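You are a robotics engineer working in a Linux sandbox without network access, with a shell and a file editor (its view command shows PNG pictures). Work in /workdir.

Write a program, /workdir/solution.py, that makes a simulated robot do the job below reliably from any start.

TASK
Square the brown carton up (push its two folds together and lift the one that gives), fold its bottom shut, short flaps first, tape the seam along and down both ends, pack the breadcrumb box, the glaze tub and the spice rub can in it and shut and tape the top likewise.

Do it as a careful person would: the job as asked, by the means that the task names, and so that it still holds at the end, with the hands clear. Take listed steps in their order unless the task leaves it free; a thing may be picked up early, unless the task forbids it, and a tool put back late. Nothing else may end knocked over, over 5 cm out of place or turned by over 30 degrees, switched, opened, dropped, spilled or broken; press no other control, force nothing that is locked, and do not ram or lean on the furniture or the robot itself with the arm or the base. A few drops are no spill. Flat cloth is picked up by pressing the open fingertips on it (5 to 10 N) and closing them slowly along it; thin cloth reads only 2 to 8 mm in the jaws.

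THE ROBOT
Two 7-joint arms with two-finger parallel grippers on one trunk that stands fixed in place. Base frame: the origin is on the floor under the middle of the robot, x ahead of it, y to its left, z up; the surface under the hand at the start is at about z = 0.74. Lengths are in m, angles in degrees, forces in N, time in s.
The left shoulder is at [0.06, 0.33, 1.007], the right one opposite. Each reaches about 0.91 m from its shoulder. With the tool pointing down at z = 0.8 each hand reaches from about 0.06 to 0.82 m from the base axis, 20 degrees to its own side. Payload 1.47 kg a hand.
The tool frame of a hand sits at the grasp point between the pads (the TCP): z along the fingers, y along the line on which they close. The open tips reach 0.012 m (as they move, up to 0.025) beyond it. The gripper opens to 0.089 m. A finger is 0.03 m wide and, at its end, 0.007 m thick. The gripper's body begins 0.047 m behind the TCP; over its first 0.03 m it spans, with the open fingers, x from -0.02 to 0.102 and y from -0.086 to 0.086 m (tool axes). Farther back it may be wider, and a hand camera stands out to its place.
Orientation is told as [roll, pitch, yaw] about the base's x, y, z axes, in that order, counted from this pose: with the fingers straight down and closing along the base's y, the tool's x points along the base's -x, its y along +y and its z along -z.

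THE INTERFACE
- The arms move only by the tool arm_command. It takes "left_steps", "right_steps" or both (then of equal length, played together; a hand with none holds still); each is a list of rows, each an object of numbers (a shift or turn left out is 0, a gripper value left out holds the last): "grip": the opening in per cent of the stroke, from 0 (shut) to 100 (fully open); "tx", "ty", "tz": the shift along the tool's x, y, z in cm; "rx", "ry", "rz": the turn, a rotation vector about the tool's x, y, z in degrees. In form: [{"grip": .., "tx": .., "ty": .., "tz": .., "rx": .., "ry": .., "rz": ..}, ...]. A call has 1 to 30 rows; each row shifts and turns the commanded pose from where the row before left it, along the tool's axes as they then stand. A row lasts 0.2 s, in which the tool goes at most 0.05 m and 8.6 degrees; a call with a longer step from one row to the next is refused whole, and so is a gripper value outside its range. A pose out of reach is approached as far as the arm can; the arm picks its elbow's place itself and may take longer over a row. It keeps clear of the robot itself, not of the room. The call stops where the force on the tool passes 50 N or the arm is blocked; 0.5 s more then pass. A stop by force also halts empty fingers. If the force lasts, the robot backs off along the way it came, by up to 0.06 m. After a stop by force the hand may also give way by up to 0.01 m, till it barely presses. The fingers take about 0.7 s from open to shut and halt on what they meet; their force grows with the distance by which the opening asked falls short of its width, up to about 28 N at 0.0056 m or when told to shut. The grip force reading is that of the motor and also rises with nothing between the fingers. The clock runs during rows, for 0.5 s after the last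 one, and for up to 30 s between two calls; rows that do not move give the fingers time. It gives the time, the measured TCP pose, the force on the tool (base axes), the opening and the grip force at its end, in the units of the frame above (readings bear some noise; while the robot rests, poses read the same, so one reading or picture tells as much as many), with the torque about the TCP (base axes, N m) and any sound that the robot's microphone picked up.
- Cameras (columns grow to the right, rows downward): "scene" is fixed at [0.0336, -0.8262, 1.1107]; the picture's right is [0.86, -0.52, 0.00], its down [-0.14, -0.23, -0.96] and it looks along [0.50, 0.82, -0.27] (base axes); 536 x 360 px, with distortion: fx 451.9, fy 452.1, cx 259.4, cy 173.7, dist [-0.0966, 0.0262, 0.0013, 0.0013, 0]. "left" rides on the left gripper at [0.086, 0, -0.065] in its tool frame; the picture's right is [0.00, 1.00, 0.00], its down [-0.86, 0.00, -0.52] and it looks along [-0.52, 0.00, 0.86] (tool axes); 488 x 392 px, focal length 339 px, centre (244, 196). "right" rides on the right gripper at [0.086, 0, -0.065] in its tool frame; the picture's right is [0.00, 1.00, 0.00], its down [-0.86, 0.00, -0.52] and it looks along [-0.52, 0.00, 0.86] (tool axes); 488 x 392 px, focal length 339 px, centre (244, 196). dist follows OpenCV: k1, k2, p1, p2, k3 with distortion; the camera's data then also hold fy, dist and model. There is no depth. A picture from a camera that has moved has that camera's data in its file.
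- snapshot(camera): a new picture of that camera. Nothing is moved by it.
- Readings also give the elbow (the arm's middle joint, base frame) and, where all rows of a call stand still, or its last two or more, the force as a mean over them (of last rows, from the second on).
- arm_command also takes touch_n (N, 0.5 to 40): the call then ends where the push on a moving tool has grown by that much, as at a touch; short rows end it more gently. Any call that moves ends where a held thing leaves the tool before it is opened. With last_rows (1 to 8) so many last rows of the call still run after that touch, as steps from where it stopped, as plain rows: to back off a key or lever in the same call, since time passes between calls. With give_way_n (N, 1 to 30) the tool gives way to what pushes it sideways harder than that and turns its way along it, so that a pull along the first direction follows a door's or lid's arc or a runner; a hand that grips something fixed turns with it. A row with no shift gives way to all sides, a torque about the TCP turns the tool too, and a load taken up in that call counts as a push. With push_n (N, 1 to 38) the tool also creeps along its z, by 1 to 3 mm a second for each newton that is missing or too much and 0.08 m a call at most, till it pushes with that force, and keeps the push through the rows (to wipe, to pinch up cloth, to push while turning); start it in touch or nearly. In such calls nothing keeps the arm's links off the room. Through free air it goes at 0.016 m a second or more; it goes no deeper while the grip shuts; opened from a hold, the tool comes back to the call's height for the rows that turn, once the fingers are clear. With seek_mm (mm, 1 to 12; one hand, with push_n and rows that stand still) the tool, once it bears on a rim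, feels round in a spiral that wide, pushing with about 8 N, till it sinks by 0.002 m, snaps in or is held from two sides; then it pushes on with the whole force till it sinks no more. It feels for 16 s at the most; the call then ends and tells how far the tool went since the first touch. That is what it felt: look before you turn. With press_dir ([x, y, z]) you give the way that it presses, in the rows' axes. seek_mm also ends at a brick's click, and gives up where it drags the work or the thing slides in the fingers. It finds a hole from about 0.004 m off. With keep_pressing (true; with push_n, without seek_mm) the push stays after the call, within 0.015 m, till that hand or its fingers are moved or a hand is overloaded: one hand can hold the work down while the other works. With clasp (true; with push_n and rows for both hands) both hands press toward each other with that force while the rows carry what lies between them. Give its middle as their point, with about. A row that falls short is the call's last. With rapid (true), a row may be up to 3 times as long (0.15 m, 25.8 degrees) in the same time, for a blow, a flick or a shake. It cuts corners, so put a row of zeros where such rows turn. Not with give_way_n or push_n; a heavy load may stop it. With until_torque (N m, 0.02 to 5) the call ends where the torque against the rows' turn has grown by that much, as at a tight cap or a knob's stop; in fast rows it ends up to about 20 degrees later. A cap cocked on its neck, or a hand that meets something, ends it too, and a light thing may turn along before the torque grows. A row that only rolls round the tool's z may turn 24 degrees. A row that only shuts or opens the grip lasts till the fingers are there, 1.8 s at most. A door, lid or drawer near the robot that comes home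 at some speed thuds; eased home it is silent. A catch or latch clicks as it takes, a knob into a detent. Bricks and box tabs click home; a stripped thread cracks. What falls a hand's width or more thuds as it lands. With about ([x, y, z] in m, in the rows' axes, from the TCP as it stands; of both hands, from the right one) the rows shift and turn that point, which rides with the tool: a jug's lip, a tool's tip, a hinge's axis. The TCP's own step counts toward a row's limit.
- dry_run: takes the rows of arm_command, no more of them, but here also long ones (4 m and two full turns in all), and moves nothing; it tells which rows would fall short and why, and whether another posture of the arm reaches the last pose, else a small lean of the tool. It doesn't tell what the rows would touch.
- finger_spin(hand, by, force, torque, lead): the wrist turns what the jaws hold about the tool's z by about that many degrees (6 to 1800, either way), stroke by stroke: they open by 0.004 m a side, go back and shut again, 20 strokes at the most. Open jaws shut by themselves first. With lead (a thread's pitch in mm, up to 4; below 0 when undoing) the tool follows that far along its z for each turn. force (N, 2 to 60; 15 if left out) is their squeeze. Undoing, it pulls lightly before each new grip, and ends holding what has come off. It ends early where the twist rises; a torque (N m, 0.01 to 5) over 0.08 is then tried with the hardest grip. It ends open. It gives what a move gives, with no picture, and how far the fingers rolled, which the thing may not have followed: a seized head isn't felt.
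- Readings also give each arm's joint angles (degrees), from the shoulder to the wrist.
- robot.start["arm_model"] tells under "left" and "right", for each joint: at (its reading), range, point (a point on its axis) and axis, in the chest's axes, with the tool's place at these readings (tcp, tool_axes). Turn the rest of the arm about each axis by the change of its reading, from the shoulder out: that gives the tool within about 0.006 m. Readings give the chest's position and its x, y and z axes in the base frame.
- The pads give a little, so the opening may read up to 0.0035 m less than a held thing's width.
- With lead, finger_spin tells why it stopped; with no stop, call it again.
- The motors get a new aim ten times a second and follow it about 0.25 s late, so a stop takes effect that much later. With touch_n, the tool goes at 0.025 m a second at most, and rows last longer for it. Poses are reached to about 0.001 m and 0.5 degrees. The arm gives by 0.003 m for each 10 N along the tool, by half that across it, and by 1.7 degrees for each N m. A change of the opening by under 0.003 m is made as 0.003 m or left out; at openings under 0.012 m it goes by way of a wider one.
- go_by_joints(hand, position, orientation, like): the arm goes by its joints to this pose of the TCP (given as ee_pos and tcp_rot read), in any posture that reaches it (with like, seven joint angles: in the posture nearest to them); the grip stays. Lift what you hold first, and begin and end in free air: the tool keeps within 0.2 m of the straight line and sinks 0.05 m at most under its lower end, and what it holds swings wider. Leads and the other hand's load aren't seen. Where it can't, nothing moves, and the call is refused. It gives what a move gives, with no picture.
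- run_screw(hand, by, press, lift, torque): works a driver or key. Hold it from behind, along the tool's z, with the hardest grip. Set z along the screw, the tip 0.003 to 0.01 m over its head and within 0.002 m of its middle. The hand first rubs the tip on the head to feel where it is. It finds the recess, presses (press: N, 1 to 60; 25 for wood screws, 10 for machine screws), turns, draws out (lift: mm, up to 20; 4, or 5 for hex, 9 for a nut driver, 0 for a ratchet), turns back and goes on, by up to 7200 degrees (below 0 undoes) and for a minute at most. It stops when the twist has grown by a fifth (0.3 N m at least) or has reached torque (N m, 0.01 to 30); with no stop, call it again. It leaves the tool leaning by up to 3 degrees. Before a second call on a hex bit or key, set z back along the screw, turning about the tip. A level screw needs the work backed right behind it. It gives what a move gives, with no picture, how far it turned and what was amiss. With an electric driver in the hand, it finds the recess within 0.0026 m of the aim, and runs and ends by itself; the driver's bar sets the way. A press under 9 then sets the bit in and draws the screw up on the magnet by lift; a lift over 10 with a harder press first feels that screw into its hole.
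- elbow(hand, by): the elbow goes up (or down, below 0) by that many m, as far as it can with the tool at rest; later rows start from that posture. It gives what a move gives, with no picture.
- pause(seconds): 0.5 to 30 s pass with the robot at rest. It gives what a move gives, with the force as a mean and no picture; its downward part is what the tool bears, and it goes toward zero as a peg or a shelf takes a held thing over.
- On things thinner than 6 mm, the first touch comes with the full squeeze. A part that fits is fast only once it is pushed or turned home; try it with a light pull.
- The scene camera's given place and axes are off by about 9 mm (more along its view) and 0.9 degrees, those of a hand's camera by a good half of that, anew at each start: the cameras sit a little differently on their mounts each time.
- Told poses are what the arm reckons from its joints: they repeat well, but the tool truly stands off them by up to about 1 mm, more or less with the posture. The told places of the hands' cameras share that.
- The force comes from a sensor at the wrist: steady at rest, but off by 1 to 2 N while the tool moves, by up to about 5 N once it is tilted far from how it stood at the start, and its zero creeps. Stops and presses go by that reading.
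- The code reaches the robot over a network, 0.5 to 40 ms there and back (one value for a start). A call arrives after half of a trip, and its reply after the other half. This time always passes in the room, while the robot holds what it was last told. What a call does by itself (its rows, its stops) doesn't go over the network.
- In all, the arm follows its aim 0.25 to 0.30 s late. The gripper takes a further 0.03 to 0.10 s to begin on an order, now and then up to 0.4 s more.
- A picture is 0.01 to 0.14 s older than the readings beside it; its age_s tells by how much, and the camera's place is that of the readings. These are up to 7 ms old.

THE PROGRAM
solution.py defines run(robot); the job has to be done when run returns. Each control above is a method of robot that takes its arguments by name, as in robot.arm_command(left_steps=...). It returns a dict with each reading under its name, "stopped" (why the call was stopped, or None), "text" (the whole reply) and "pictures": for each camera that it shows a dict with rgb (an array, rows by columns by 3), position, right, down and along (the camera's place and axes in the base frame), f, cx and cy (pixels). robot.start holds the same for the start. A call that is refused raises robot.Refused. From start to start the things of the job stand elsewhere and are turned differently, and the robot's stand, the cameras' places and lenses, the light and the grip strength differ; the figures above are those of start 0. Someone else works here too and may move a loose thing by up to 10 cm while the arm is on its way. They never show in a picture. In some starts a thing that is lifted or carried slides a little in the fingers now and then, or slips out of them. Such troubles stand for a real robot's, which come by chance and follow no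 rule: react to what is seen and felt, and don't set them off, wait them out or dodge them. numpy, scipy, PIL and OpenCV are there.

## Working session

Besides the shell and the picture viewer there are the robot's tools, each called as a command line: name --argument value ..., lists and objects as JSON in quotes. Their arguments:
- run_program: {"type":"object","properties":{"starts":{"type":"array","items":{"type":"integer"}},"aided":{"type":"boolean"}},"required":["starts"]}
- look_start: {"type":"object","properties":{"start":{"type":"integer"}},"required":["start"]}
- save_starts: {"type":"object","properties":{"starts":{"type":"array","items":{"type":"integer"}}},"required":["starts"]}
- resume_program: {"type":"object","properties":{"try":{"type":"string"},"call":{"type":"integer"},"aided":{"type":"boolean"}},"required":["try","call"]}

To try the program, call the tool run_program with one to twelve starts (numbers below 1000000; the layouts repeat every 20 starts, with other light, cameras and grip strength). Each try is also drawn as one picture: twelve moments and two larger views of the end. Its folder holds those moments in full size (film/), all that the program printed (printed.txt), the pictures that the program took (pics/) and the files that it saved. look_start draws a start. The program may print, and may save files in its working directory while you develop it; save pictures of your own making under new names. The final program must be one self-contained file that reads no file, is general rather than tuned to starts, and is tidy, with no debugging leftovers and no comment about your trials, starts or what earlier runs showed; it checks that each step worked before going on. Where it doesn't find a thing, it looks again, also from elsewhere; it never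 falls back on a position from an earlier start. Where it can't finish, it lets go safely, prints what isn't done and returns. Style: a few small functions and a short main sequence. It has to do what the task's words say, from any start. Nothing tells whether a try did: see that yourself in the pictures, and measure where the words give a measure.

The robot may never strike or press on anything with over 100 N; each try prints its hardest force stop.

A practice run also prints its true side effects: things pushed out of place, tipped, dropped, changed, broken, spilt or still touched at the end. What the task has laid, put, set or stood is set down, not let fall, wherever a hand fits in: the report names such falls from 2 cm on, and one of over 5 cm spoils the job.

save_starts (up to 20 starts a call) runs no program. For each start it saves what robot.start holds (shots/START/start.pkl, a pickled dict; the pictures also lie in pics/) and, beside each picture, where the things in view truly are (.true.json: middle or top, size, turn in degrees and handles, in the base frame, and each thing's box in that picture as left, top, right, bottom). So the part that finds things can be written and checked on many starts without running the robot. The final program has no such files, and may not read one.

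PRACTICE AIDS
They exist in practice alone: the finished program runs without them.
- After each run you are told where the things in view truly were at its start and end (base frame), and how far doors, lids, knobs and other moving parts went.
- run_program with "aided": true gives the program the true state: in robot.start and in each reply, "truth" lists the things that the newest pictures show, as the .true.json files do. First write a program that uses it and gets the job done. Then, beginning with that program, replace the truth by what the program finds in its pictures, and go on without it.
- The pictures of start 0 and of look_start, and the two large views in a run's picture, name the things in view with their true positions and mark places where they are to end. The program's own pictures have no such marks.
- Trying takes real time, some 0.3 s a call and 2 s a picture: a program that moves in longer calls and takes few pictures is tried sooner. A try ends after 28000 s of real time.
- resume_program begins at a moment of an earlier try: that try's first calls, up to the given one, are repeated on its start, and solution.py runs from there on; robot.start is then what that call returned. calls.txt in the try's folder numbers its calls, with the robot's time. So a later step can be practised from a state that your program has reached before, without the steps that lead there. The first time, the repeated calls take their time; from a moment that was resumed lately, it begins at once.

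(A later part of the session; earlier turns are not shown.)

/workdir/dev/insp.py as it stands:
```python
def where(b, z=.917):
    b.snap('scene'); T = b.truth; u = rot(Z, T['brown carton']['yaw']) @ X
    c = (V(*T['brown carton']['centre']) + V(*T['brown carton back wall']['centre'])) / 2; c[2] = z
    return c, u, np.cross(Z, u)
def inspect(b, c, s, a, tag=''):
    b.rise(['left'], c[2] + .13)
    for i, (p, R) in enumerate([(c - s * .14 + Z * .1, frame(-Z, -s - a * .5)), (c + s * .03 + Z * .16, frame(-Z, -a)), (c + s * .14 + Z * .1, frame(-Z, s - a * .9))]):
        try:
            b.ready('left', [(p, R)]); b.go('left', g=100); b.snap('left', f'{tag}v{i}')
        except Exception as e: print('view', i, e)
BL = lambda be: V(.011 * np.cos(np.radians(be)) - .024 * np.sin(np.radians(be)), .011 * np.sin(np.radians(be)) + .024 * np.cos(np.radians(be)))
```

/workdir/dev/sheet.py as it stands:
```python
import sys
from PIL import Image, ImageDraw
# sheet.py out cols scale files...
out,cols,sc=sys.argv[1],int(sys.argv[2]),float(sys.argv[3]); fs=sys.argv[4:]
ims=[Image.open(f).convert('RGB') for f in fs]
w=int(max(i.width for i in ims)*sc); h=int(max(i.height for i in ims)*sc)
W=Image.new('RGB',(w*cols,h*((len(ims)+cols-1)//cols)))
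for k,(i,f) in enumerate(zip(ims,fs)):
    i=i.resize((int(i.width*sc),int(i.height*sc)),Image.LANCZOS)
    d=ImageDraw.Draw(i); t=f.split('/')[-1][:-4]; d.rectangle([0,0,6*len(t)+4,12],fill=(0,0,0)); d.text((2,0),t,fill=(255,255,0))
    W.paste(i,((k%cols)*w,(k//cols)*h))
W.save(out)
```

```bash
cd /workdir; for f in e7 e8 e9 e10 e11 e12 e17; do echo "#### $f"; cat dev/$f.py; done
```

```text
#### e7
def main(b):
    C = b.truth['brown carton']; c = V(*C['centre']); c[2] = .74
    u = rot(Z, C['yaw']) @ X; a = np.cross(Z, u)   # u toward the right fold, a toward the top flaps
    R = frame(-Z, -a)
    R2 = frame(-Z, a)
    PL, PR = V(0, .007, .017), V(0, .007, .017)
    def hands(lf, th, roll, tilt):
        Q = rot(a, -roll); t = np.radians(th)
        rf = lf + Q @ (u * (.21 + .15 * np.cos(t)) + Z * .15 * np.sin(t))
        RL = rot(a, -tilt) @ R2
        return (lf - RL @ PL, RL, None), (rf - R @ PR, R, None)
    lf = c - u * .106 + Z * .009
    L, Rr = hands(lf, 0, 0, 0)
    b.ready('left', [(L[0] - u * .015 + Z * .12, R2), (L[0], R2), hands(lf + u * .1 + Z * .03, 90, 0, 55)[0]])
    b.ready('right', [(Rr[0] + u * .02 + Z * .12, R), (Rr[0], R), hands(lf + u * .1, 120, 0, 50)[1]])
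    b.play(left=b.via('left', [(L[0] - u * .01 + Z * .05, R2), (L[0] - u * .01, R2)], 0, step=.015), right=b.via('right', [(Rr[0] + u * .015 + Z * .05, R), (Rr[0] + u * .015, R)], 0, step=.015))
    b.play(left=b.via('left', [L[:2]], step=.004), right=b.via('right', [Rr[:2]], step=.004))
    b.take(b.r.pause(seconds=.5)); b.snap('scene'); b.brief('pinch')
    def state(th):
        k = np.clip((th - 25) / 50, 0, 1)
        roll = np.clip((th - 90) * .7, 0, 40)
        return hands(lf + u * .10 * np.clip((th - 15) / 60, 0, 1) + Z * (.02 * k + .21 * np.sin(np.radians(roll))), th, -roll, 55 * k)
    def sweep(t0, t1):
        S = [state(t) for t in np.linspace(t0, t1, int(abs(t1 - t0) / 3) + 2)[1:]]
        b.play(left=[s[0] for s in S] + [S[-1][0]] * 3, right=[s[1] for s in S] + [S[-1][1]] * 3)
        b.snap('scene', f's{t1}'); b.brief(t1)
    ts = [0, 45, 90, 105, 120, 135, 120, 105, 90, 80, 70, 60]
    for t0, t1 in zip(ts, ts[1:]):
        sweep(t0, t1)
        if t1 == 135:
            for i in range(2): b.take(b.r.pause(seconds=8)); b.brief('wait')
#### e8
def clasp_pose(c, n, d, half, lean=46, gap=0):
    """hand on the wall whose inward normal is n, pointing along d in the wall's plane"""
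    l = np.radians(lean); R = frame(d * np.cos(l) + n * np.sin(l), -n)
    return c - n * (half + gap) - R @ V(-.015, 0, .019), R
def main(b):
    b.snap('scene'); C = b.truth['brown carton']; c = V(*C['centre']); c[2] = .74 + .078
    u = rot(Z, C['yaw']) @ X; a = np.cross(Z, u)
    b.play(left=b.via('left', [(b.cmd['left'][0] - u * .02, None), (b.cmd['left'][0] - u * .04 + Z * .2, None)]), right=b.via('right', [(b.cmd['right'][0] + u * .02 + Z * .15, None)]))
    b.rise()
    def both(c, ang, gap=0, g=None):
        d = rot(-u, ang - 40) @ -Z
        return [(*clasp_pose(c + rot(-u, ang) @ Z * .015, n, d, .109, gap=gap), g) for n in (u, -u)]
    c1 = V(.42, -.14, .74 + .127)
    def mid(k):
        t = np.radians(90 * k); p = c + (c1 - c) * k
        p[2] = .74 + .078 * np.cos(t) + .127 * np.sin(t) + .012
        return p
    path = [both(c + Z * .006, 0)] + [both(mid(k), 90 * k) for k in np.linspace(0, 1, 22)] + [both(c1 + Z * .006, 90), both(c1 + Z * .002, 90), both(c1, 90)]
    pre = both(c, 0, .025)
    for i, h in enumerate(('left', 'right')):
        b.ready(h, [high(pre[i]), both(c, 0)[i]] + [p[i] for p in path[::5]])
    b.both(both(c, 0, .025, 55))
    for gap in (.008, .004, .002, 0, -.002):
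        b.both(both(c, 0, gap), step=.005); b.rest(gap)
        if np.dot(b.force('right') - b.force('left'), u) > 3: break
    b.snap('scene', 'c0'); b.brief('clasp')
    b.cmd = {h: both(c, 0)[i][:2] for i, h in enumerate(('left', 'right'))}
    rep = b.play(left=[p[0] for p in path], right=[p[1] for p in path], clasp=True, push_n=5)
    print(rep['text'])
    b.snap('scene', 'c1'); b.brief('turned'); b.sync()
    b.both(both(c1, 90, .02), step=.005)
    b.snap('scene', 'c2'); b.brief('free')
    b.both(both(c1 + Z * .15, 90, .06))
    b.snap('scene', 'c3'); b.brief('clear')
#### e9
def fold_pose(H, n, phi, r=.052, lean=20, g=0):
    l, p = np.radians([lean, phi]); R = frame(-Z * np.cos(l) + n * np.sin(l), -n)
    m, e = -n * np.cos(p) + Z * np.sin(p), Z * np.cos(p) + n * np.sin(p)
    return H + r * e + m * (.002 + .015 * abs(R[:, 0] @ m)) - R[:, 2] * .0244, R, g
def main(b):
    b.snap('scene'); C = b.truth['brown carton']; c = V(*b.truth['brown carton inside']['top']); c[2] = .913
    u = rot(Z, C['yaw']) @ X; a = np.cross(Z, u)
    b.rise()
    def both(phi): return [fold_pose(c - n * .107, n, phi) for n in (u, -u)]
    for i, h in enumerate(('left', 'right')):
        b.ready(h, [high(both(-20)[i]), both(-20)[i], both(135)[i]])
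    b.both(both(-20)); b.rest('start', pic='')
    def sweep(t0, t1):
        S = [both(t) for t in np.linspace(t0, t1, int(abs(t1 - t0) / 6) + 2)[1:]]
        b.play(left=[s[0] for s in S] + [S[-1][0]] * 3, right=[s[1] for s in S] + [S[-1][1]] * 3)
        b.snap('scene', f's{t1}'); b.brief(t1)
    ts = [-20, 20, 45, 90, 45, 20, 110, 60, 135, 80]
    for t0, t1 in zip(ts, ts[1:]): sweep(t0, t1)
    b.rise(); b.rest('end', 5, pic='end')
#### e10
def main(b):
    b.snap('scene'); C = b.truth['brown carton']; c = V(*b.truth['brown carton inside']['top']); c[2] = .917
    u = rot(Z, C['yaw']) @ X; a = np.cross(Z, u)
    b.go('left', V(.35, .2, 1.1))
    def hold(c, u): return c + np.cross(Z, u) * .0765 + Z * .07, frame(-Z, -u)
    c1, u1 = V(.42, -.12, .917), rot(Z, 200) @ X
    P = [hold(c + (c1 - c) * k + Z * .012, rot(Z, (-160 - C['yaw']) * k) @ u) for k in np.linspace(0, 1, 14)]
    b.ready('right', [high(P[0])] + P[::4])
    b.go('right', *hold(c, u), g=35, step=.02); b.grip('right', 0); b.rest('gripped', pic='')
    b.play(right=[(*p, None) for p in P]); b.rest('lifted', pic='')
    b.go('right', *hold(c1, u1), step=.004); b.grip('right', 35); b.rise(); b.rest('yawed', pic='yawed')
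    c = V(*b.truth['brown carton inside']['top']); c[2] = .917; u = rot(Z, b.truth['brown carton']['yaw']) @ X; a = np.cross(Z, u)
    def both(phi): return [fold_pose(c - n * .0765, n, phi, lean=25) for n in (a, -a)]
    for i, h in enumerate(('left', 'right')):
        b.ready(h, [high(both(-20)[i]), both(-20)[i], both(90)[i]])
    b.both(both(-20)); b.rest('start', pic='')
    def sweep(t0, t1):
        S = [both(t) for t in np.linspace(t0, t1, int(abs(t1 - t0) / 6) + 2)[1:]]
        b.play(left=[s[0] for s in S] + [S[-1][0]] * 3, right=[s[1] for s in S] + [S[-1][1]] * 3)
        b.snap('scene', f's{t1}'); b.brief(t1)
    ts = [-20, 10, 20, 45, 70, 88, 80, 60, 30]
    for t0, t1 in zip(ts, ts[1:]): sweep(t0, t1)
    b.rise(); b.rest('end', 2, pic='end')
#### e11
def where(b, z=.917):
    b.snap('scene'); c = V(*b.truth['brown carton inside']['top']); c[2] = z
    u = rot(Z, b.truth['brown carton']['yaw']) @ X
    return c, u, np.cross(Z, u)
def main(b):
    c, u, a = where(b)      # a points to the right
    hold = lambda d: (c - a * .03 + Z * (.012 - d), frame(-Z, -a))
    def A(phi): return fold_pose(c + a * .0765, -a, phi, r=np.interp(phi, [0, 45], [.068, .052]), lean=40)
    def B(phi): return fold_pose(c - a * .0765, a, phi, r=np.interp(phi, [0, 45], [.068, .052]), lean=30)
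    b.ready('right', [high(A(-20)), A(-20), A(90)])
    b.ready('left', [high(hold(0)), hold(.03), high(B(-20)), B(-20), B(90)])
    b.go('left', *hold(-.04), g=100); b.go('right', *A(-15)); b.rest('start', pic='')
    b.go('left', *hold(.003), step=.01); b.rest('flat', pic='')
    b.go('left', *hold(.03), step=.01); b.rest('deep', pic='deep')
    def sweep(h, f, t0, t1):
        S = [f(t) for t in np.linspace(t0, t1, int(abs(t1 - t0) / 5) + 2)[1:]]
        b.play(**{h: S + [S[-1]] * 3}); b.snap('scene', f'{h}{t1}'); b.brief(t1)
    ts = [-15, 5, 15, 30, 50, 70]
    for t0, t1 in zip(ts, ts[1:]): sweep('right', A, t0, t1)
    b.rise(['left']); b.rest('left away', pic='')
    sweep('right', A, 70, 86); b.go('right', b.cmd['right'][0] - Z * .015, touch_n=5, step=.004); b.rest('A down', pic='')
    b.go('left', *high(B(-15)), g=0); b.go('left', *B(-15))
    ts = [-15, 15, 45, 70, 86]
    for t0, t1 in zip(ts, ts[1:]): sweep('left', B, t0, t1)
    b.go('left', b.cmd['left'][0] - Z * .015, touch_n=5, step=.004); b.rest('B down', pic='Bdown'); b.show()
    b.rise(); b.rest('end', 2, pic='end')
#### e12
def main(b):
    c, s, a = where(b, .92)
    G = dict(centre=[.459, -.484, .769], yaw=10); gc = V(*G['centre']); u = rot(Z, G['yaw']) @ X; v = np.cross(Z, u)
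    R = frame(-Z, u); g = gc - u * .036 - v * .017
    b.go('left', V(.35, .1, 1.12))
    W = [(-.14,-.055,105),(-.12,0,100),(-.1,.012,90),(-.05,.012,70),(.03,.012,55),(.12,.012,50),(.12,-.055,45),(.12,-.055,70)]
    poses = [gun_pose(c + s * x + Z * z, s, be) for x, z, be in W]
    mid = [gun_pose(c - s * .08 + Z * .05 + a * .2, s, 80), gun_pose(c - s * .15 + Z * .05, s, 100)]
    b.ready('right', [high((g, R)), (g, R), high((g, R), 1.)] + mid + poses)
    b.go('right', g + Z * .06, g=45); b.go('right', g, step=.01); b.grip('right', 0); b.go('right', g + Z * .1, step=.02); b.rise(['right'], 1.)
    b.go('right', *mid[0]); b.rest('gun up', pic='gunup'); b.show()
    RL = frame(-Z * np.cos(.45) - s * np.sin(.45), s)
    hp = c + s * .075 - RL[:, 2] * .02 + Z * .006
    b.ready('left', [high((hp, RL)), (hp, RL)])
    b.go('left', hp + Z * .06, g=50); b.go('left', hp + Z * .012, step=.01); b.rest('roof', pic='')
    b.go('left', hp - Z * .01, step=.004, touch_n=8); b.rest('held', pic='held'); b.show(); b.snap('left', 'l0')
    b.go('right', *mid[1]); b.go('right', *poses[0], step=.02); b.rest('before wall', pic='wall'); b.snap('left', 'l1')
    print(b.truth.get('red tape gun'))
#### e17
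def main(b):
    c, s, a = where(b, .9188)
    b.go('left', b.cmd['left'][0] - Z * .009, step=.002)
    T = Taper(b, c, s)
    x, z = -.121, -.055
    for i in range(14):
        T.go((x, z, 105)); T.rep('press')
        if (b.force('right') - T.F0) @ s < -7: break
        x += .0015
    for z in (-.04, -.02, -.008):
        T.go((x, z, 105)); T.rep('up')
    T.go((x - .003, .0, 103), (-.113, .008, 100), (-.104, .010, 100), step=.003); T.rep('edge', 'edge')
    T.go((-.03, .0095, 90)); T.rep('top', 'h3')
    RL = frame(-Z * np.cos(.7) + a * np.sin(.7), -a)
    hp = c - a * .052 - s * .02 - RL @ V(.015, 0, .0244)
    b.go('left', b.cmd['left'][0] + Z * .05 + s * .02); b.go('left', b.cmd['left'][0] - a * .15 + Z * .05, g=0)
    b.ready('left', [(hp + Z * .08 - a * .1, RL), (hp, RL)])
    b.go('left', hp + Z * .015); b.go('left', hp - Z * .007, step=.003); b.rest('left holds', pic='h')
    T.go((.03, .0095, 75)); T.rep('top')
    T.go((.10, .0095, 48)); T.rep('top', 't')
    T.go((.112, .012, 47), (.124, .008, 46), (.128, -.002, 45), (.128, -.014, 45), step=.003); T.rep('edge', 'edge2')
    x = .125
    for i in range(14):
        T.go((x, -.014, 45)); T.rep('press')
        if (b.force('right') - T.F0) @ s > 7: break
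        x -= .0015
    for z in (-.03, -.045, -.06):
        T.go((x, z, 45)); T.rep('wall', f'w{z}')
    for be in (50, 55, 60, 65):
        T.go((x + max(0, -BL(be)[0] - .012), -.06, be)); T.rep(be)
    T.go((.15, -.06, 60)); T.rep('away')
    T.go((.19, -.03, 60)); T.rep('away', 'away2')
    b.go('right', b.cmd['right'][0] + a * .15 + Z * .03)
    inspect(b, c, s, a)
```

```bash
cd /workdir; cat dev/mk.sh; dev/mk.sh dev/lib0.py dev/kin.py dev/fold.py dev/gun.py dev/insp.py dev/cam.py dev/e17.py; python3 -c "import ast;ast.parse(open('solution.py').read())"; tail -3 runs/020_start5/calls.txt | cut -c1-200
```

```text
#!/bin/bash
cd /workdir; cat "$@" > solution.py; python3 -c "import ast;ast.parse(open('solution.py').read())"
162 227.9 s pause
163 227.9 s snapshot
164 228.0 s snapshot
```

resume_program --try "020_start5" --call 164 --aided true

```text
start 5: the program ran to its end; ended at 350 s after 74 calls; force stops 0; side effects: kit gun is still touched; picture: runs/027_start5/film.png
truly, at the start (base frame, m): brown carton middle [0.43, -0.073, 0.742], turned -90.0 degrees; breadcrumb box middle [0.388, 0.125, 0.76], turned -124.0 degrees; brown carton inside top [0.385, -0.073, 0.818], turned -90.0 degrees; glaze tub middle [0.491, 0.086, 0.761], turned 125.0 degrees; spice rub can middle [0.599, 0.223, 0.758], turned -80.0 degrees; carton leaflet middle [0.734, -0.148, 0.873], turned -90.0 degrees; brown carton back top flap middle [0.519, -0.223, 0.751], turned to 0.0 degrees (shut 90.0, open 0.0); brown carton back wall middle [0.43, -0.223, 0.751], turned to 178.0 degrees (shut 90.0, open 0.0); brown carton front top flap middle [0.519, -0.073, 0.742], turned to 0.0 degrees (shut 90.0, open 0.0); brown carton left top flap middle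 [0.515, -0.043, 0.748], turned to 0.0 degrees (shut 90.0, open 0.0); red tape gun middle [0.459, -0.484, 0.769], turned 10.0 degrees; brown carton back bottom flap middle [0.341, -0.223, 0.751], turned to 0.0 degrees (shut 90.0, open 0.0); brown carton left wall middle [0.43, -0.043, 0.748], turned to 2.0 degrees (shut 90.0, open 0.0); brown carton front bottom flap middle [0.341, -0.073, 0.742], turned to 0.0 degrees (shut 90.0, open 0.0); brown carton left bottom flap middle [0.345, -0.043, 0.748], turned to 0.0 degrees (shut 90.0, open 0.0)
truly, at the end (base frame, m): brown carton middle [0.403, -0.044, 0.866], turned -156.0 degrees; breadcrumb box middle [0.388, 0.125, 0.76], turned -124.0 degrees; glaze tub middle [0.491, 0.086, 0.761], turned 125.0 degrees; spice rub can middle [0.599, 0.223, 0.758], turned -80.0 degrees; red tape gun middle [0.267, -0.333, 1.064], turned 20.0 degrees; brown carton right bottom flap middle [0.37, -0.145, 0.913], turned to 90.0 degrees (shut 90.0, open 0.0); brown carton right wall middle [0.335, -0.159, 0.866], turned to 87.5 degrees (shut 90.0, open 0.0); brown carton back bottom flap middle [0.445, -0.152, 0.917], turned to 89.9 degrees (shut 90.0, open 0.0); brown carton front bottom flap middle [0.419, -0.079, 0.917], turned to 90.3 degrees (shut 90.0, open 0.0); brown carton back wall middle [0.461, -0.187, 0.866], turned to 92.5 degrees (shut 90.0, open 0.0); brown carton right top flap middle [0.335, -0.159, 0.782], turned to -0.0 degrees (shut 90.0, open 0.0); brown carton left bottom flap middle [0.494, -0.086, 0.913], turned to 90.0 degrees (shut 90.0, open 0.0); brown carton front top flap middle [0.403, -0.045, 0.778], turned to 0.5 degrees (shut 90.0, open 0.0); brown carton left wall middle [0.529, -0.072, 0.866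], turned to 87.5 degrees (shut 90.0, open 0.0)
truly, parts that move: brown carton back top flap turns from 90 (shut) to 0 (open) degrees: 0 at the start, 0 to 0 on the way, 0 at the end; brown carton back wall turns from 90 (shut) to 0 (open) degrees: 178 at the start, 92.5 to 178 on the way, 92.5 at the end; brown carton front top flap turns from 90 (shut) to 0 (open) degrees: 0 at the start, 0 to 0.5 on the way, 0.5 at the end; brown carton left top flap turns from 90 (shut) to 0 (open) degrees: 0 at the start, 0 to 0 on the way, -0 at the end; brown carton back bottom flap turns from 90 (shut) to 0 (open) degrees: 0 at the start, 0 to 90.3 on the way, 89.9 at the end; brown carton left wall turns from 90 (shut) to 0 (open) degrees: 2 at the start, 2 to 87.5 on the way, 87.5 at the end; brown carton front bottom flap turns from 90 (shut) to 0 (open) degrees: 0 at the start, 0 to 90.3 on the way, 90.3 at the end; brown carton left bottom flap turns from 90 (shut) to 0 (open) degrees: 0 at the start, 0 to 90 on the way, 90 at the end
ip, rip, rip, rip']
[top] x=0.0971 z=0.0104 Fs=-0.2 Fz=4.9 Ls=1.9 Lz=12.2 w=0.022 bbf=90.2 bw=92.6 fbf=90.3 lbf=90.0 lw=87.4 rbf=90.0 rw=87.4 | [0.396, -0.048, 0.866] yaw -160.0 tilt 90
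[edge] x=0.1268 z=-0.0155 Fs=0.3 Fz=-0.3 Ls=1.7 Lz=12.3 w=0.022 bbf=90.2 bw=92.6 fbf=90.3 lbf=90.0 lw=87.4 rbf=90.0 rw=87.4 | [0.396, -0.048, 0.866] yaw -160.0 tilt 90
[press] x=0.1248 z=-0.0155 Fs=1.0 Fz=-0.3 Ls=1.6 Lz=12.1 w=0.022
[press] x=0.1240 z=-0.0166 Fs=2.4 Fz=-0.3 Ls=1.6 Lz=12.0 w=0.022
[press] x=0.1230 z=-0.0166 Fs=3.0 Fz=-0.2 Ls=0.9 Lz=11.8 w=0.022
[press] x=0.1220 z=-0.0163 Fs=3.2 Fz=0.1 Ls=0.4 Lz=11.6 w=0.022
   NOTE ['heard: rip']
[press] x=0.1201 z=-0.0172 Fs=4.1 Fz=-0.5 Ls=-0.6 Lz=11.4 w=0.022
[press] x=0.1192 z=-0.0174 Fs=4.6 Fz=-0.1 Ls=-1.3 Lz=11.1 w=0.022
[press] x=0.1185 z=-0.0174 Fs=6.1 Fz=0.7 Ls=-2.0 Lz=10.9 w=0.022
[press] x=0.1170 z=-0.0175 Fs=6.6 Fz=1.2 Ls=-2.6 Lz=10.7 w=0.0224
[press] x=0.1159 z=-0.0175 Fs=6.9 Fz=1.4 Ls=-2.9 Lz=10.6 w=0.0224
[press] x=0.1148 z=-0.0176 Fs=6.9 Fz=1.5 Ls=-3.2 Lz=10.6 w=0.0224
   NOTE ['heard: rip']
[press] x=0.1140 z=-0.0190 Fs=6.9 Fz=0.8 Ls=-3.5 Lz=10.5 w=0.0227
[press] x=0.1124 z=-0.0183 Fs=7.2 Fz=1.5 Ls=-3.5 Lz=10.3 w=0.0227
[wall] x=0.1117 z=-0.0333 Fs=7.1 Fz=1.8 Ls=-3.7 Lz=10.4 w=0.0227 bbf=90.1 bw=92.5 fbf=90.3 lbf=90.0 lw=87.5 rbf=90.0 rw=87.5 | [0.398, -0.047, 0.866] yaw -158.0 tilt 90
   NOTE ['heard: rip']
[wall] x=0.1117 z=-0.0492 Fs=5.6 Fz=0.6 Ls=-3.7 Lz=10.4 w=0.0227 bbf=90.0 bw=92.5 fbf=90.3 lbf=90.0 lw=87.5 rbf=90.0 rw=87.5 | [0.398, -0.047, 0.866] yaw -158.0 tilt 90
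[wall] x=0.1112 z=-0.0640 Fs=6.8 Fz=1.7 Ls=-3.7 Lz=10.4 w=0.0227 bbf=90.0 bw=92.5 fbf=90.3 lbf=90.0 lw=87.5 rbf=90.0 rw=87.5 | [0.398, -0.047, 0.866] yaw -158.0 tilt 90
   NOTE ['heard: snap']
[50] x=0.1115 z=-0.0617 Fs=11.0 Fz=4.5 Ls=-5.7 Lz=9.8 w=0.0227
[55] x=0.1135 z=-0.0612 Fs=11.5 Fz=6.3 Ls=-5.8 Lz=9.9 w=0.0227
[60] x=0.1151 z=-0.0598 Fs=13.1 Fz=10.3 Ls=-5.8 Lz=9.6 w=0.0227
[65] x=0.1176 z=-0.0592 Fs=13.4 Fz=11.7 Ls=-5.7 Lz=9.6 w=0.0227
[away] x=0.1479 z=-0.0611 Fs=-0.0 Fz=-0.4 Ls=-4.5 Lz=10.5 w=0.022
[away] x=0.1883 z=-0.0323 Fs=-0.0 Fz=-0.3 Ls=-4.5 Lz=10.4 w=0.022 bbf=90.0 bw=92.5 fbf=90.3 lbf=90.0 lw=87.5 rbf=90.0 rw=87.5 | [0.408, -0.043, 0.866] yaw -156.0 tilt 90
ready left 0.18 [38. 35.  3. 60. -2. 85. 87.] [38. 35.  3. 60. -2. 85. 87.]
ready left 0.49 [ 94.  28. -56.  74.  23.  90. 151.] [ 94.  28. -56.  74.  23.  90. 151.]
ready left 0.66 [   9.   33.   76.   90.  -32.   83. -115.] [   9.   33.   76.   90.  -32.   83. -115.]
```

```bash
cd /workdir; head -40 runs/027_start5/printed.txt; ls runs/027_start5; python3 dev/sheet.py /tmp/s.png 3 1.3 runs/027_start5/v0.png runs/027_start5/v1.png runs/027_start5/v2.png runs/027_start5/edge.png runs/027_start5/w-0.06.png runs/027_start5/away2.png
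```

```text
[press] x=-0.1206 z=-0.0542 Fs=-0.1 Fz=0.1 Ls=-2.5 Lz=14.9 w=0.022
[press] x=-0.1204 z=-0.0551 Fs=-1.3 Fz=-0.2 Ls=-2.1 Lz=15.6 w=0.022
[press] x=-0.1198 z=-0.0553 Fs=-2.2 Fz=-0.3 Ls=-1.6 Lz=15.5 w=0.022
[press] x=-0.1192 z=-0.0553 Fs=-3.2 Fz=0.1 Ls=-1.2 Lz=15.6 w=0.022
[press] x=-0.1185 z=-0.0559 Fs=-3.8 Fz=-0.1 Ls=-0.6 Lz=15.4 w=0.022
[press] x=-0.1178 z=-0.0553 Fs=-4.3 Fz=-0.4 Ls=-0.1 Lz=15.6 w=0.022
[press] x=-0.1175 z=-0.0559 Fs=-5.1 Fz=0.4 Ls=0.1 Lz=15.5 w=0.022
[press] x=-0.1164 z=-0.0556 Fs=-5.7 Fz=0.1 Ls=0.2 Lz=15.5 w=0.022
[press] x=-0.1155 z=-0.0556 Fs=-5.9 Fz=0.1 Ls=0.5 Lz=15.4 w=0.0224
[press] x=-0.1140 z=-0.0561 Fs=-6.3 Fz=0.3 Ls=0.9 Lz=15.5 w=0.0227
[press] x=-0.1130 z=-0.0557 Fs=-6.2 Fz=0.0 Ls=0.8 Lz=15.4 w=0.0227
[press] x=-0.1117 z=-0.0559 Fs=-6.6 Fz=-0.1 Ls=1.2 Lz=15.5 w=0.0227
[press] x=-0.1108 z=-0.0560 Fs=-6.9 Fz=0.3 Ls=1.1 Lz=15.4 w=0.0227
[press] x=-0.1091 z=-0.0556 Fs=-7.5 Fz=0.1 Ls=1.3 Lz=15.4 w=0.0231
   NOTE ['heard: rip']
[up] x=-0.1085 z=-0.0418 Fs=-6.2 Fz=-1.1 Ls=2.7 Lz=15.2 w=0.0231
   NOTE ['heard: rip']
[up] x=-0.1077 z=-0.0213 Fs=-5.3 Fz=-0.9 Ls=2.7 Lz=15.3 w=0.0231
   NOTE ['heard: rip']
[up] x=-0.1072 z=-0.0091 Fs=-5.2 Fz=-0.9 Ls=2.6 Lz=15.3 w=0.0231
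   NOTE ['heard: rip']
[edge] x=-0.1022 z=0.0130 Fs=-0.7 Fz=6.4 Ls=-1.9 Lz=15.1 w=0.022 bbf=90.3 bw=92.6 fbf=90.3 lbf=90.0 lw=87.4 rbf=90.0 rw=87.4 | [0.395, -0.048, 0.866] yaw -160.0 tilt 90
   NOTE ['heard: rip, rip, rip']
[top] x=-0.0288 z=0.0126 Fs=-0.9 Fz=8.8 Ls=-1.7 Lz=15.1 w=0.022 bbf=90.3 bw=92.6 fbf=90.3 lbf=90.0 lw=87.4 rbf=90.0 rw=87.4 | [0.395, -0.048, 0.866] yaw -160.0 tilt 90
   (let go)
ready left 0.49 [-26. -46.  47. 143.  74.  65.  96.] [-43. -30.  81. 133.  86.  44.  92.]
[left holds] t=278.6 FL=[-3.4, 1.6, 12.9] FR=[2.4, 0.3, -0.6] bbf=90.2 bw=92.6 fbf=90.3 lbf=90.0 lw=87.4 rbf=90.0 rw=87.4 | [0.395, -0.048, 0.866] yaw -160.0 tilt 90
   NOTE ['heard: rip, rip, rip']
[top] x=0.0268 z=0.0119 Fs=-1.2 Fz=11.2 Ls=2.0 Lz=12.2 w=0.022
   NOTE ['heard: rip, rip, rip, rip']
[top] x=0.0971 z=0.0104 Fs=-0.2 Fz=4.9 Ls=1.9 Lz=12.2 w=0.022 bbf=90.2 bw=92.6 fbf=90.3 lbf=90.0 lw=87.4 rbf=90.0 rw=87.4 | [0.396, -0.048, 0.866] yaw -160.0 tilt 90
[edge] x=0.1268 z=-0.0155 Fs=0.3 Fz=-0.3 Ls=1.7 Lz=12.3 w=0.022 bbf=90.2 bw=92.6 fbf=90.3 lbf=90.0 lw=87.4 rbf=90.0 rw=87.4 | [0.396, -0.048, 0.866] yaw -160.0 tilt 90
[press] x=0.1248 z=-0.0155 Fs=1.0 Fz=-0.3 Ls=1.6 Lz=12.1 w=0.022
[press] x=0.1240 z=-0.0166 Fs=2.4 Fz=-0.3 Ls=1.6 Lz=12.0 w=0.022
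[press] x=0.1230 z=-0.0166 Fs=3.0 Fz=-0.2 Ls=0.9 Lz=11.8 w=0.022
[press] x=0.1220 z=-0.0163 Fs=3.2 Fz=0.1 Ls=0.4 Lz=11.6 w=0.022
   NOTE ['heard: rip']
[press] x=0.1201 z=-0.0172 Fs=4.1 Fz=-0.5 Ls=-0.6 Lz=11.4 w=0.022
[press] x=0.1192 z=-0.0174 Fs=4.6 Fz=-0.1 Ls=-1.3 Lz=11.1 w=0.022
[press] x=0.1185 z=-0.0174 Fs=6.1 Fz=0.7 Ls=-2.0 Lz=10.9 w=0.022
away2.pkl
away2.png
calls.txt
edge.pkl
edge.png
edge2.pkl
edge2.png
film
film.png
h.pkl
h.png
h3.pkl
h3.png
pics
printed.txt
solution.py
t.pkl
t.png
v0.pkl
v0.png
v1.pkl
v1.png
v2.pkl
v2.png
w-0.03.pkl
w-0.03.png
w-0.045.pkl
w-0.045.png
w-0.06.pkl
w-0.06.png
```

View /tmp/s.png

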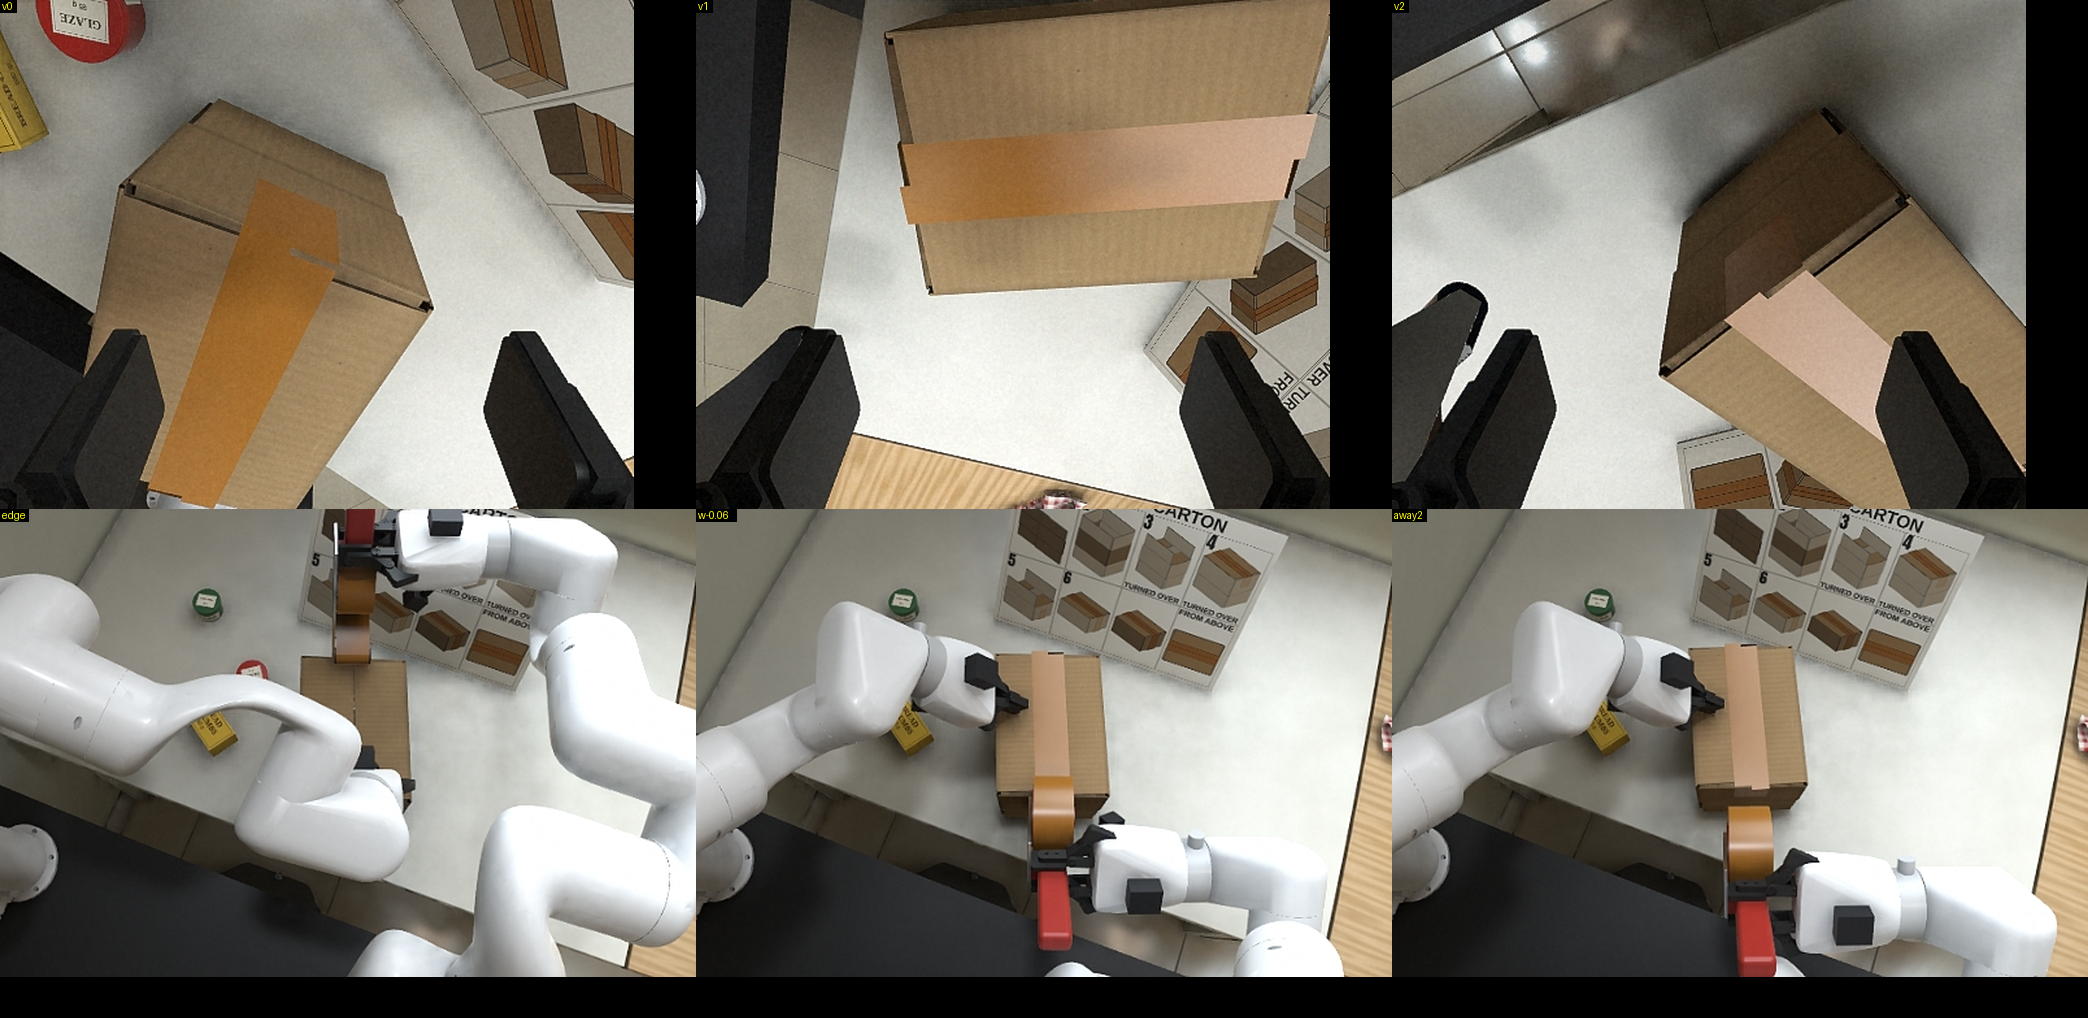

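```bash
cd /workdir
python3 - <<'E'
import json,glob,pickle,numpy as np
for i in range(20):
    T={}
    for f in glob.glob(f'shots/{i}/pics/*.true.json'):
        d=json.load(open(f)); d=d if isinstance(d,list) else d.get('things',d)
        for t in d: T[t['name']]=t
    def g(n):
        t=T.get(n); 
        return '%5.2f %5.2f %4d'%(t['centre'][0],t['centre'][1],t['yaw']) if t else '       -        '
    s=pickle.load(open(f'shots/{i}/start.pkl','rb'))
    print('%2d'%i,'|'.join(g(n) for n in ['brown carton','carton leaflet','red tape gun','breadcrumb box','glaze tub','spice rub can']), np.round(s['left_ee_pos'],2), np.round(s['right_ee_pos'],2))
E
python3 dev/sheet.py /tmp/s.png 5 0.8 $(for i in 0 1 2 3 4 5 6 7 8 9; do echo shots/$i/pics/000_left.png shots/$i/pics/000_right.png; done)
```

```text
 0  0.36 -0.03  -80| 0.70 -0.19  -90|       -        | 0.25  0.15  167| 0.48  0.17  135| 0.39  0.21   71 [0.42 0.2  1.02] [ 0.44 -0.14  1.06]
 1  0.46 -0.07  -72| 0.72 -0.03  -75| 0.51 -0.40   22| 0.47  0.09   10| 0.63  0.36   16| 0.36  0.25    9 [0.39 0.25 1.08] [ 0.45 -0.12  1.04]
 2        -        | 0.69 -0.06  -84|       -        | 0.27  0.13 -114| 0.44  0.13   12| 0.43  0.24 -160 [0.48 0.23 0.98] [ 0.41 -0.21  1.08]
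 3  0.42 -0.08  -77| 0.80 -0.12  -82| 0.51 -0.46   -8| 0.41  0.24  -94| 0.40  0.09  -76| 0.60  0.10 -159 [0.41 0.22 1.05] [ 0.61 -0.26  1.  ]
 4        -        | 0.80 -0.09  -91|       -        | 0.52  0.40  174| 0.53  0.20   77| 0.38  0.39  138 [0.47 0.44 0.97] [ 0.46 -0.01  1.04]
 5  0.43 -0.07  -90| 0.73 -0.15  -90| 0.46 -0.48   10| 0.39  0.12 -124| 0.49  0.09  125| 0.60  0.22  -80 [0.42 0.19 1.08] [ 0.6  -0.25  0.99]
 6  0.49 -0.05  -78| 0.76 -0.15  -89|       -        | 0.47  0.24   -7| 0.36  0.10  -39| 0.57  0.25  149 [0.47 0.21 0.97] [ 0.44 -0.13  1.06]
 7        -        | 0.68 -0.10  -90| 0.41 -0.43   10| 0.49  0.18   96| 0.32  0.25    2| 0.44  0.33  100 [0.45 0.35 0.98] [ 0.48 -0.1   0.98]
 8        -        | 0.72 -0.01  -91|       -        | 0.50  0.17  166| 0.51  0.29  110| 0.38  0.24    2 [0.45 0.33 1.05] [ 0.45 -0.1   1.02]
 9        -        | 0.78 -0.11 -106| 0.52 -0.47   10| 0.36  0.12 -106| 0.51  0.12 -120| 0.34  0.24   16 [0.51 0.26 1.01] [ 0.43 -0.18  1.02]
10        -        | 0.68 -0.05  -90|       -        | 0.27  0.25 -168| 0.41  0.37  154| 0.55  0.33  -40 [0.46 0.44 1.02] [ 0.46 -0.02  1.06]
11  0.47 -0.04 -124|       -        |       -        | 0.32  0.18    2| 0.53  0.21  138| 0.64  0.27   76 [0.41 0.22 1.04] [ 0.44 -0.13  1.  ]
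12  0.56 -0.07 -109| 0.83 -0.15  -90| 0.56 -0.48   10| 0.47  0.11 -171| 0.45  0.20   49| 0.67  0.19  104 [0.43 0.18 1.02] [ 0.44 -0.15  1.01]
13  0.48 -0.11  -83|       -        | 0.58 -0.45   -1| 0.42  0.08   53| 0.57  0.11  133| 0.49  0.22   28 [0.44 0.16 1.  ] [ 0.41 -0.21  1.07]
14  0.46 -0.03 -120| 0.74 -0.08 -102| 0.40 -0.41   27| 0.60  0.26 -118| 0.45  0.16 -107| 0.28  0.26 -127 [0.38 0.27 1.07] [ 0.55 -0.09  0.98]
15  0.54 -0.01  -89|       -        | 0.45 -0.36    8| 0.34  0.10  179| 0.39  0.20   85| 0.56  0.23   91 [0.41 0.22 1.03] [ 0.45 -0.09  1.02]
16  0.48 -0.01  -88| 0.73 -0.11  -85|       -        | 0.51  0.21  -34| 0.30  0.21   55| 0.32  0.09  -46 [0.4  0.23 1.06] [ 0.43 -0.16  1.06]
17  0.47 -0.00  -80|       -        |       -        | 0.51  0.35  175| 0.70  0.24    1| 0.58  0.17   57 [0.36 0.28 1.08] [ 0.45 -0.11  1.02]
18  0.45 -0.07 -105|       -        |       -        | 0.31  0.14  -82| 0.44  0.14 -179| 0.36  0.24 -142 [0.41 0.21 1.06] [ 0.43 -0.16  1.02]
19  0.54  0.07  -82| 0.78  0.04  -84|       -        | 0.54  0.36 -170| 0.37  0.25 -141| 0.49  0.27  171 [0.42 0.39 1.04] [ 0.49 -0.01  1.06]
```

View /tmp/s.png

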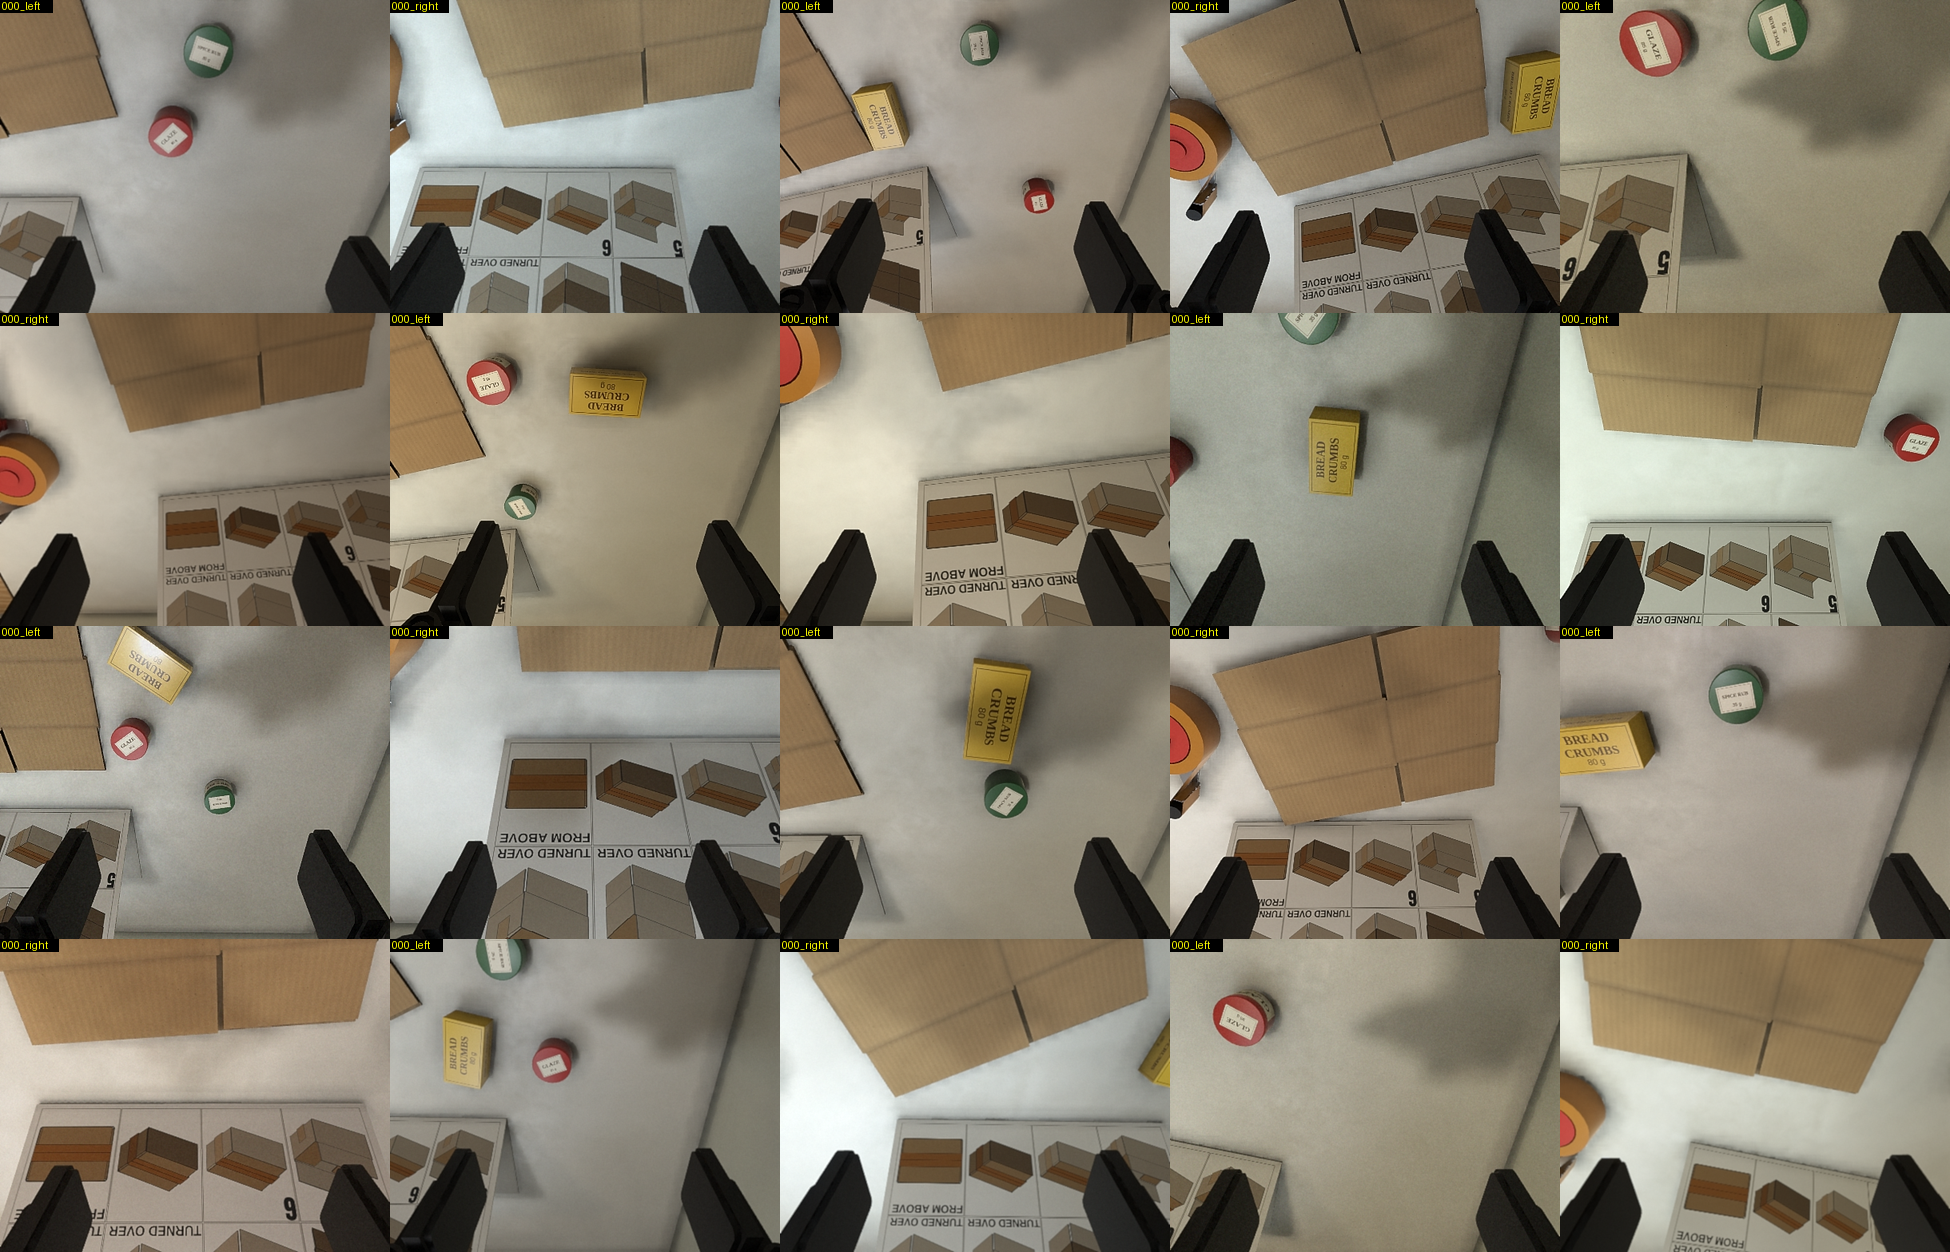

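```bash
cd /workdir; grep -v NOTE runs/009_start5/printed.txt | cut -c1-220; cd runs/009_start5; python3 ../../dev/sheet.py /tmp/s.png 3 1.2 s45.png s90.png s120.png s135.png s80.png s60.png; stat -c '%y %n' ../027_start5/solution.py ../027_start5/edge.png ../027_start5/v2.png ../027_start5/film.png
```

```text
ready left 0.47 [ 60.   5. -23. 126.   2.  50.  35.] [ 17.  26.  17. 128.  99.  38. -59.]
ready right 0.13 [-105.   46.  108.  141.  -48.   66. -146.] [ -83.   37.  107.  137.  -41.   62. -130.]
[pinch] t=11.2 FL=[0.0, 4.4, 1.0] FR=[-0.4, -4.9, 0.5] bw=178.0 lw=2.0 | [0.43, -0.069, 0.742] yaw -90.0 tilt 0
[45] t=15.6 FL=[0.0, 3.7, -2.1] FR=[-0.2, -3.5, 0.2] bw=132.8 lw=47.2 | [0.43, -0.123, 0.749] yaw -90.0 tilt 1
[90] t=20.1 FL=[0.4, 2.1, -2.3] FR=[-0.3, -1.5, 0.3] bw=86.6 lw=93.4 rw=93.4 | [0.43, -0.179, 0.765] yaw -90.0 tilt 1
[105] t=22.5 FL=[0.3, 2.9, -2.6] FR=[-0.1, -2.3, 0.8] bw=78.5 lw=101.5 rw=101.5 | [0.431, -0.194, 0.764] yaw -90.0 tilt 5
[120] t=25.0 FL=[0.2, 12.8, -1.7] FR=[0.0, -12.3, -0.6] bw=53.5 lw=126.5 rw=126.5 | [0.431, -0.21, 0.795] yaw -90.0 tilt 6
[135] t=27.5 FL=[-0.2, 19.3, 0.0] FR=[0.1, -18.8, -2.1] bw=45.0 lw=135.0 rw=135.0 | [0.43, -0.17, 0.811] yaw -91.0 tilt 24
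[wait] t=36.1 FL=[-0.2, 19.5, 0.0] FR=[0.3, -18.6, -2.1] bw=45.0 lw=135.0 rw=135.0 | [0.43, -0.17, 0.811] yaw -91.0 tilt 24
[wait] t=44.6 FL=[0.1, 19.2, -0.1] FR=[0.1, -18.6, -2.3] bw=45.0 lw=135.0 rw=135.0 | [0.43, -0.17, 0.811] yaw -91.0 tilt 24
[120] t=47.0 FL=[0.6, 3.6, -1.4] FR=[-0.3, -3.0, -0.8] bw=53.4 lw=126.6 rw=126.6 | [0.43, -0.191, 0.799] yaw -89.0 tilt 13
[105] t=49.4 FL=[0.4, 0.8, -1.0] FR=[-0.3, 0.0, -0.4] bw=87.4 lw=92.6 | [0.43, -0.199, 0.742] yaw -90.0 tilt 0
[90] t=51.9 FL=[0.5, 0.7, -0.9] FR=[-0.2, 0.1, -0.2] bw=87.4 lw=92.6 | [0.43, -0.199, 0.742] yaw -90.0 tilt 0
[80] t=54.0 FL=[0.7, 0.9, -0.9] FR=[-0.4, -0.1, -0.1] bw=87.4 lw=92.6 rw=92.6 | [0.43, -0.199, 0.742] yaw -90.0 tilt 0
[70] t=56.0 FL=[0.3, 0.7, -0.9] FR=[-0.1, 0.2, -0.4] bw=87.4 lw=92.6 rw=92.6 | [0.43, -0.199, 0.742] yaw -90.0 tilt 0
[60] t=58.1 FL=[0.4, 0.7, -0.8] FR=[-0.3, -0.2, -0.2] bw=87.4 lw=92.6 | [0.43, -0.199, 0.742] yaw -90.0 tilt 0
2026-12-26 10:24:27.149269250 +0000 ../027_start5/solution.py
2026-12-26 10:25:16.118853985 +0000 ../027_start5/edge.png
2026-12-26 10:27:36.818859128 +0000 ../027_start5/v2.png
1970-01-01 00:00:00.000000000 +0000 ../027_start5/film.png
```

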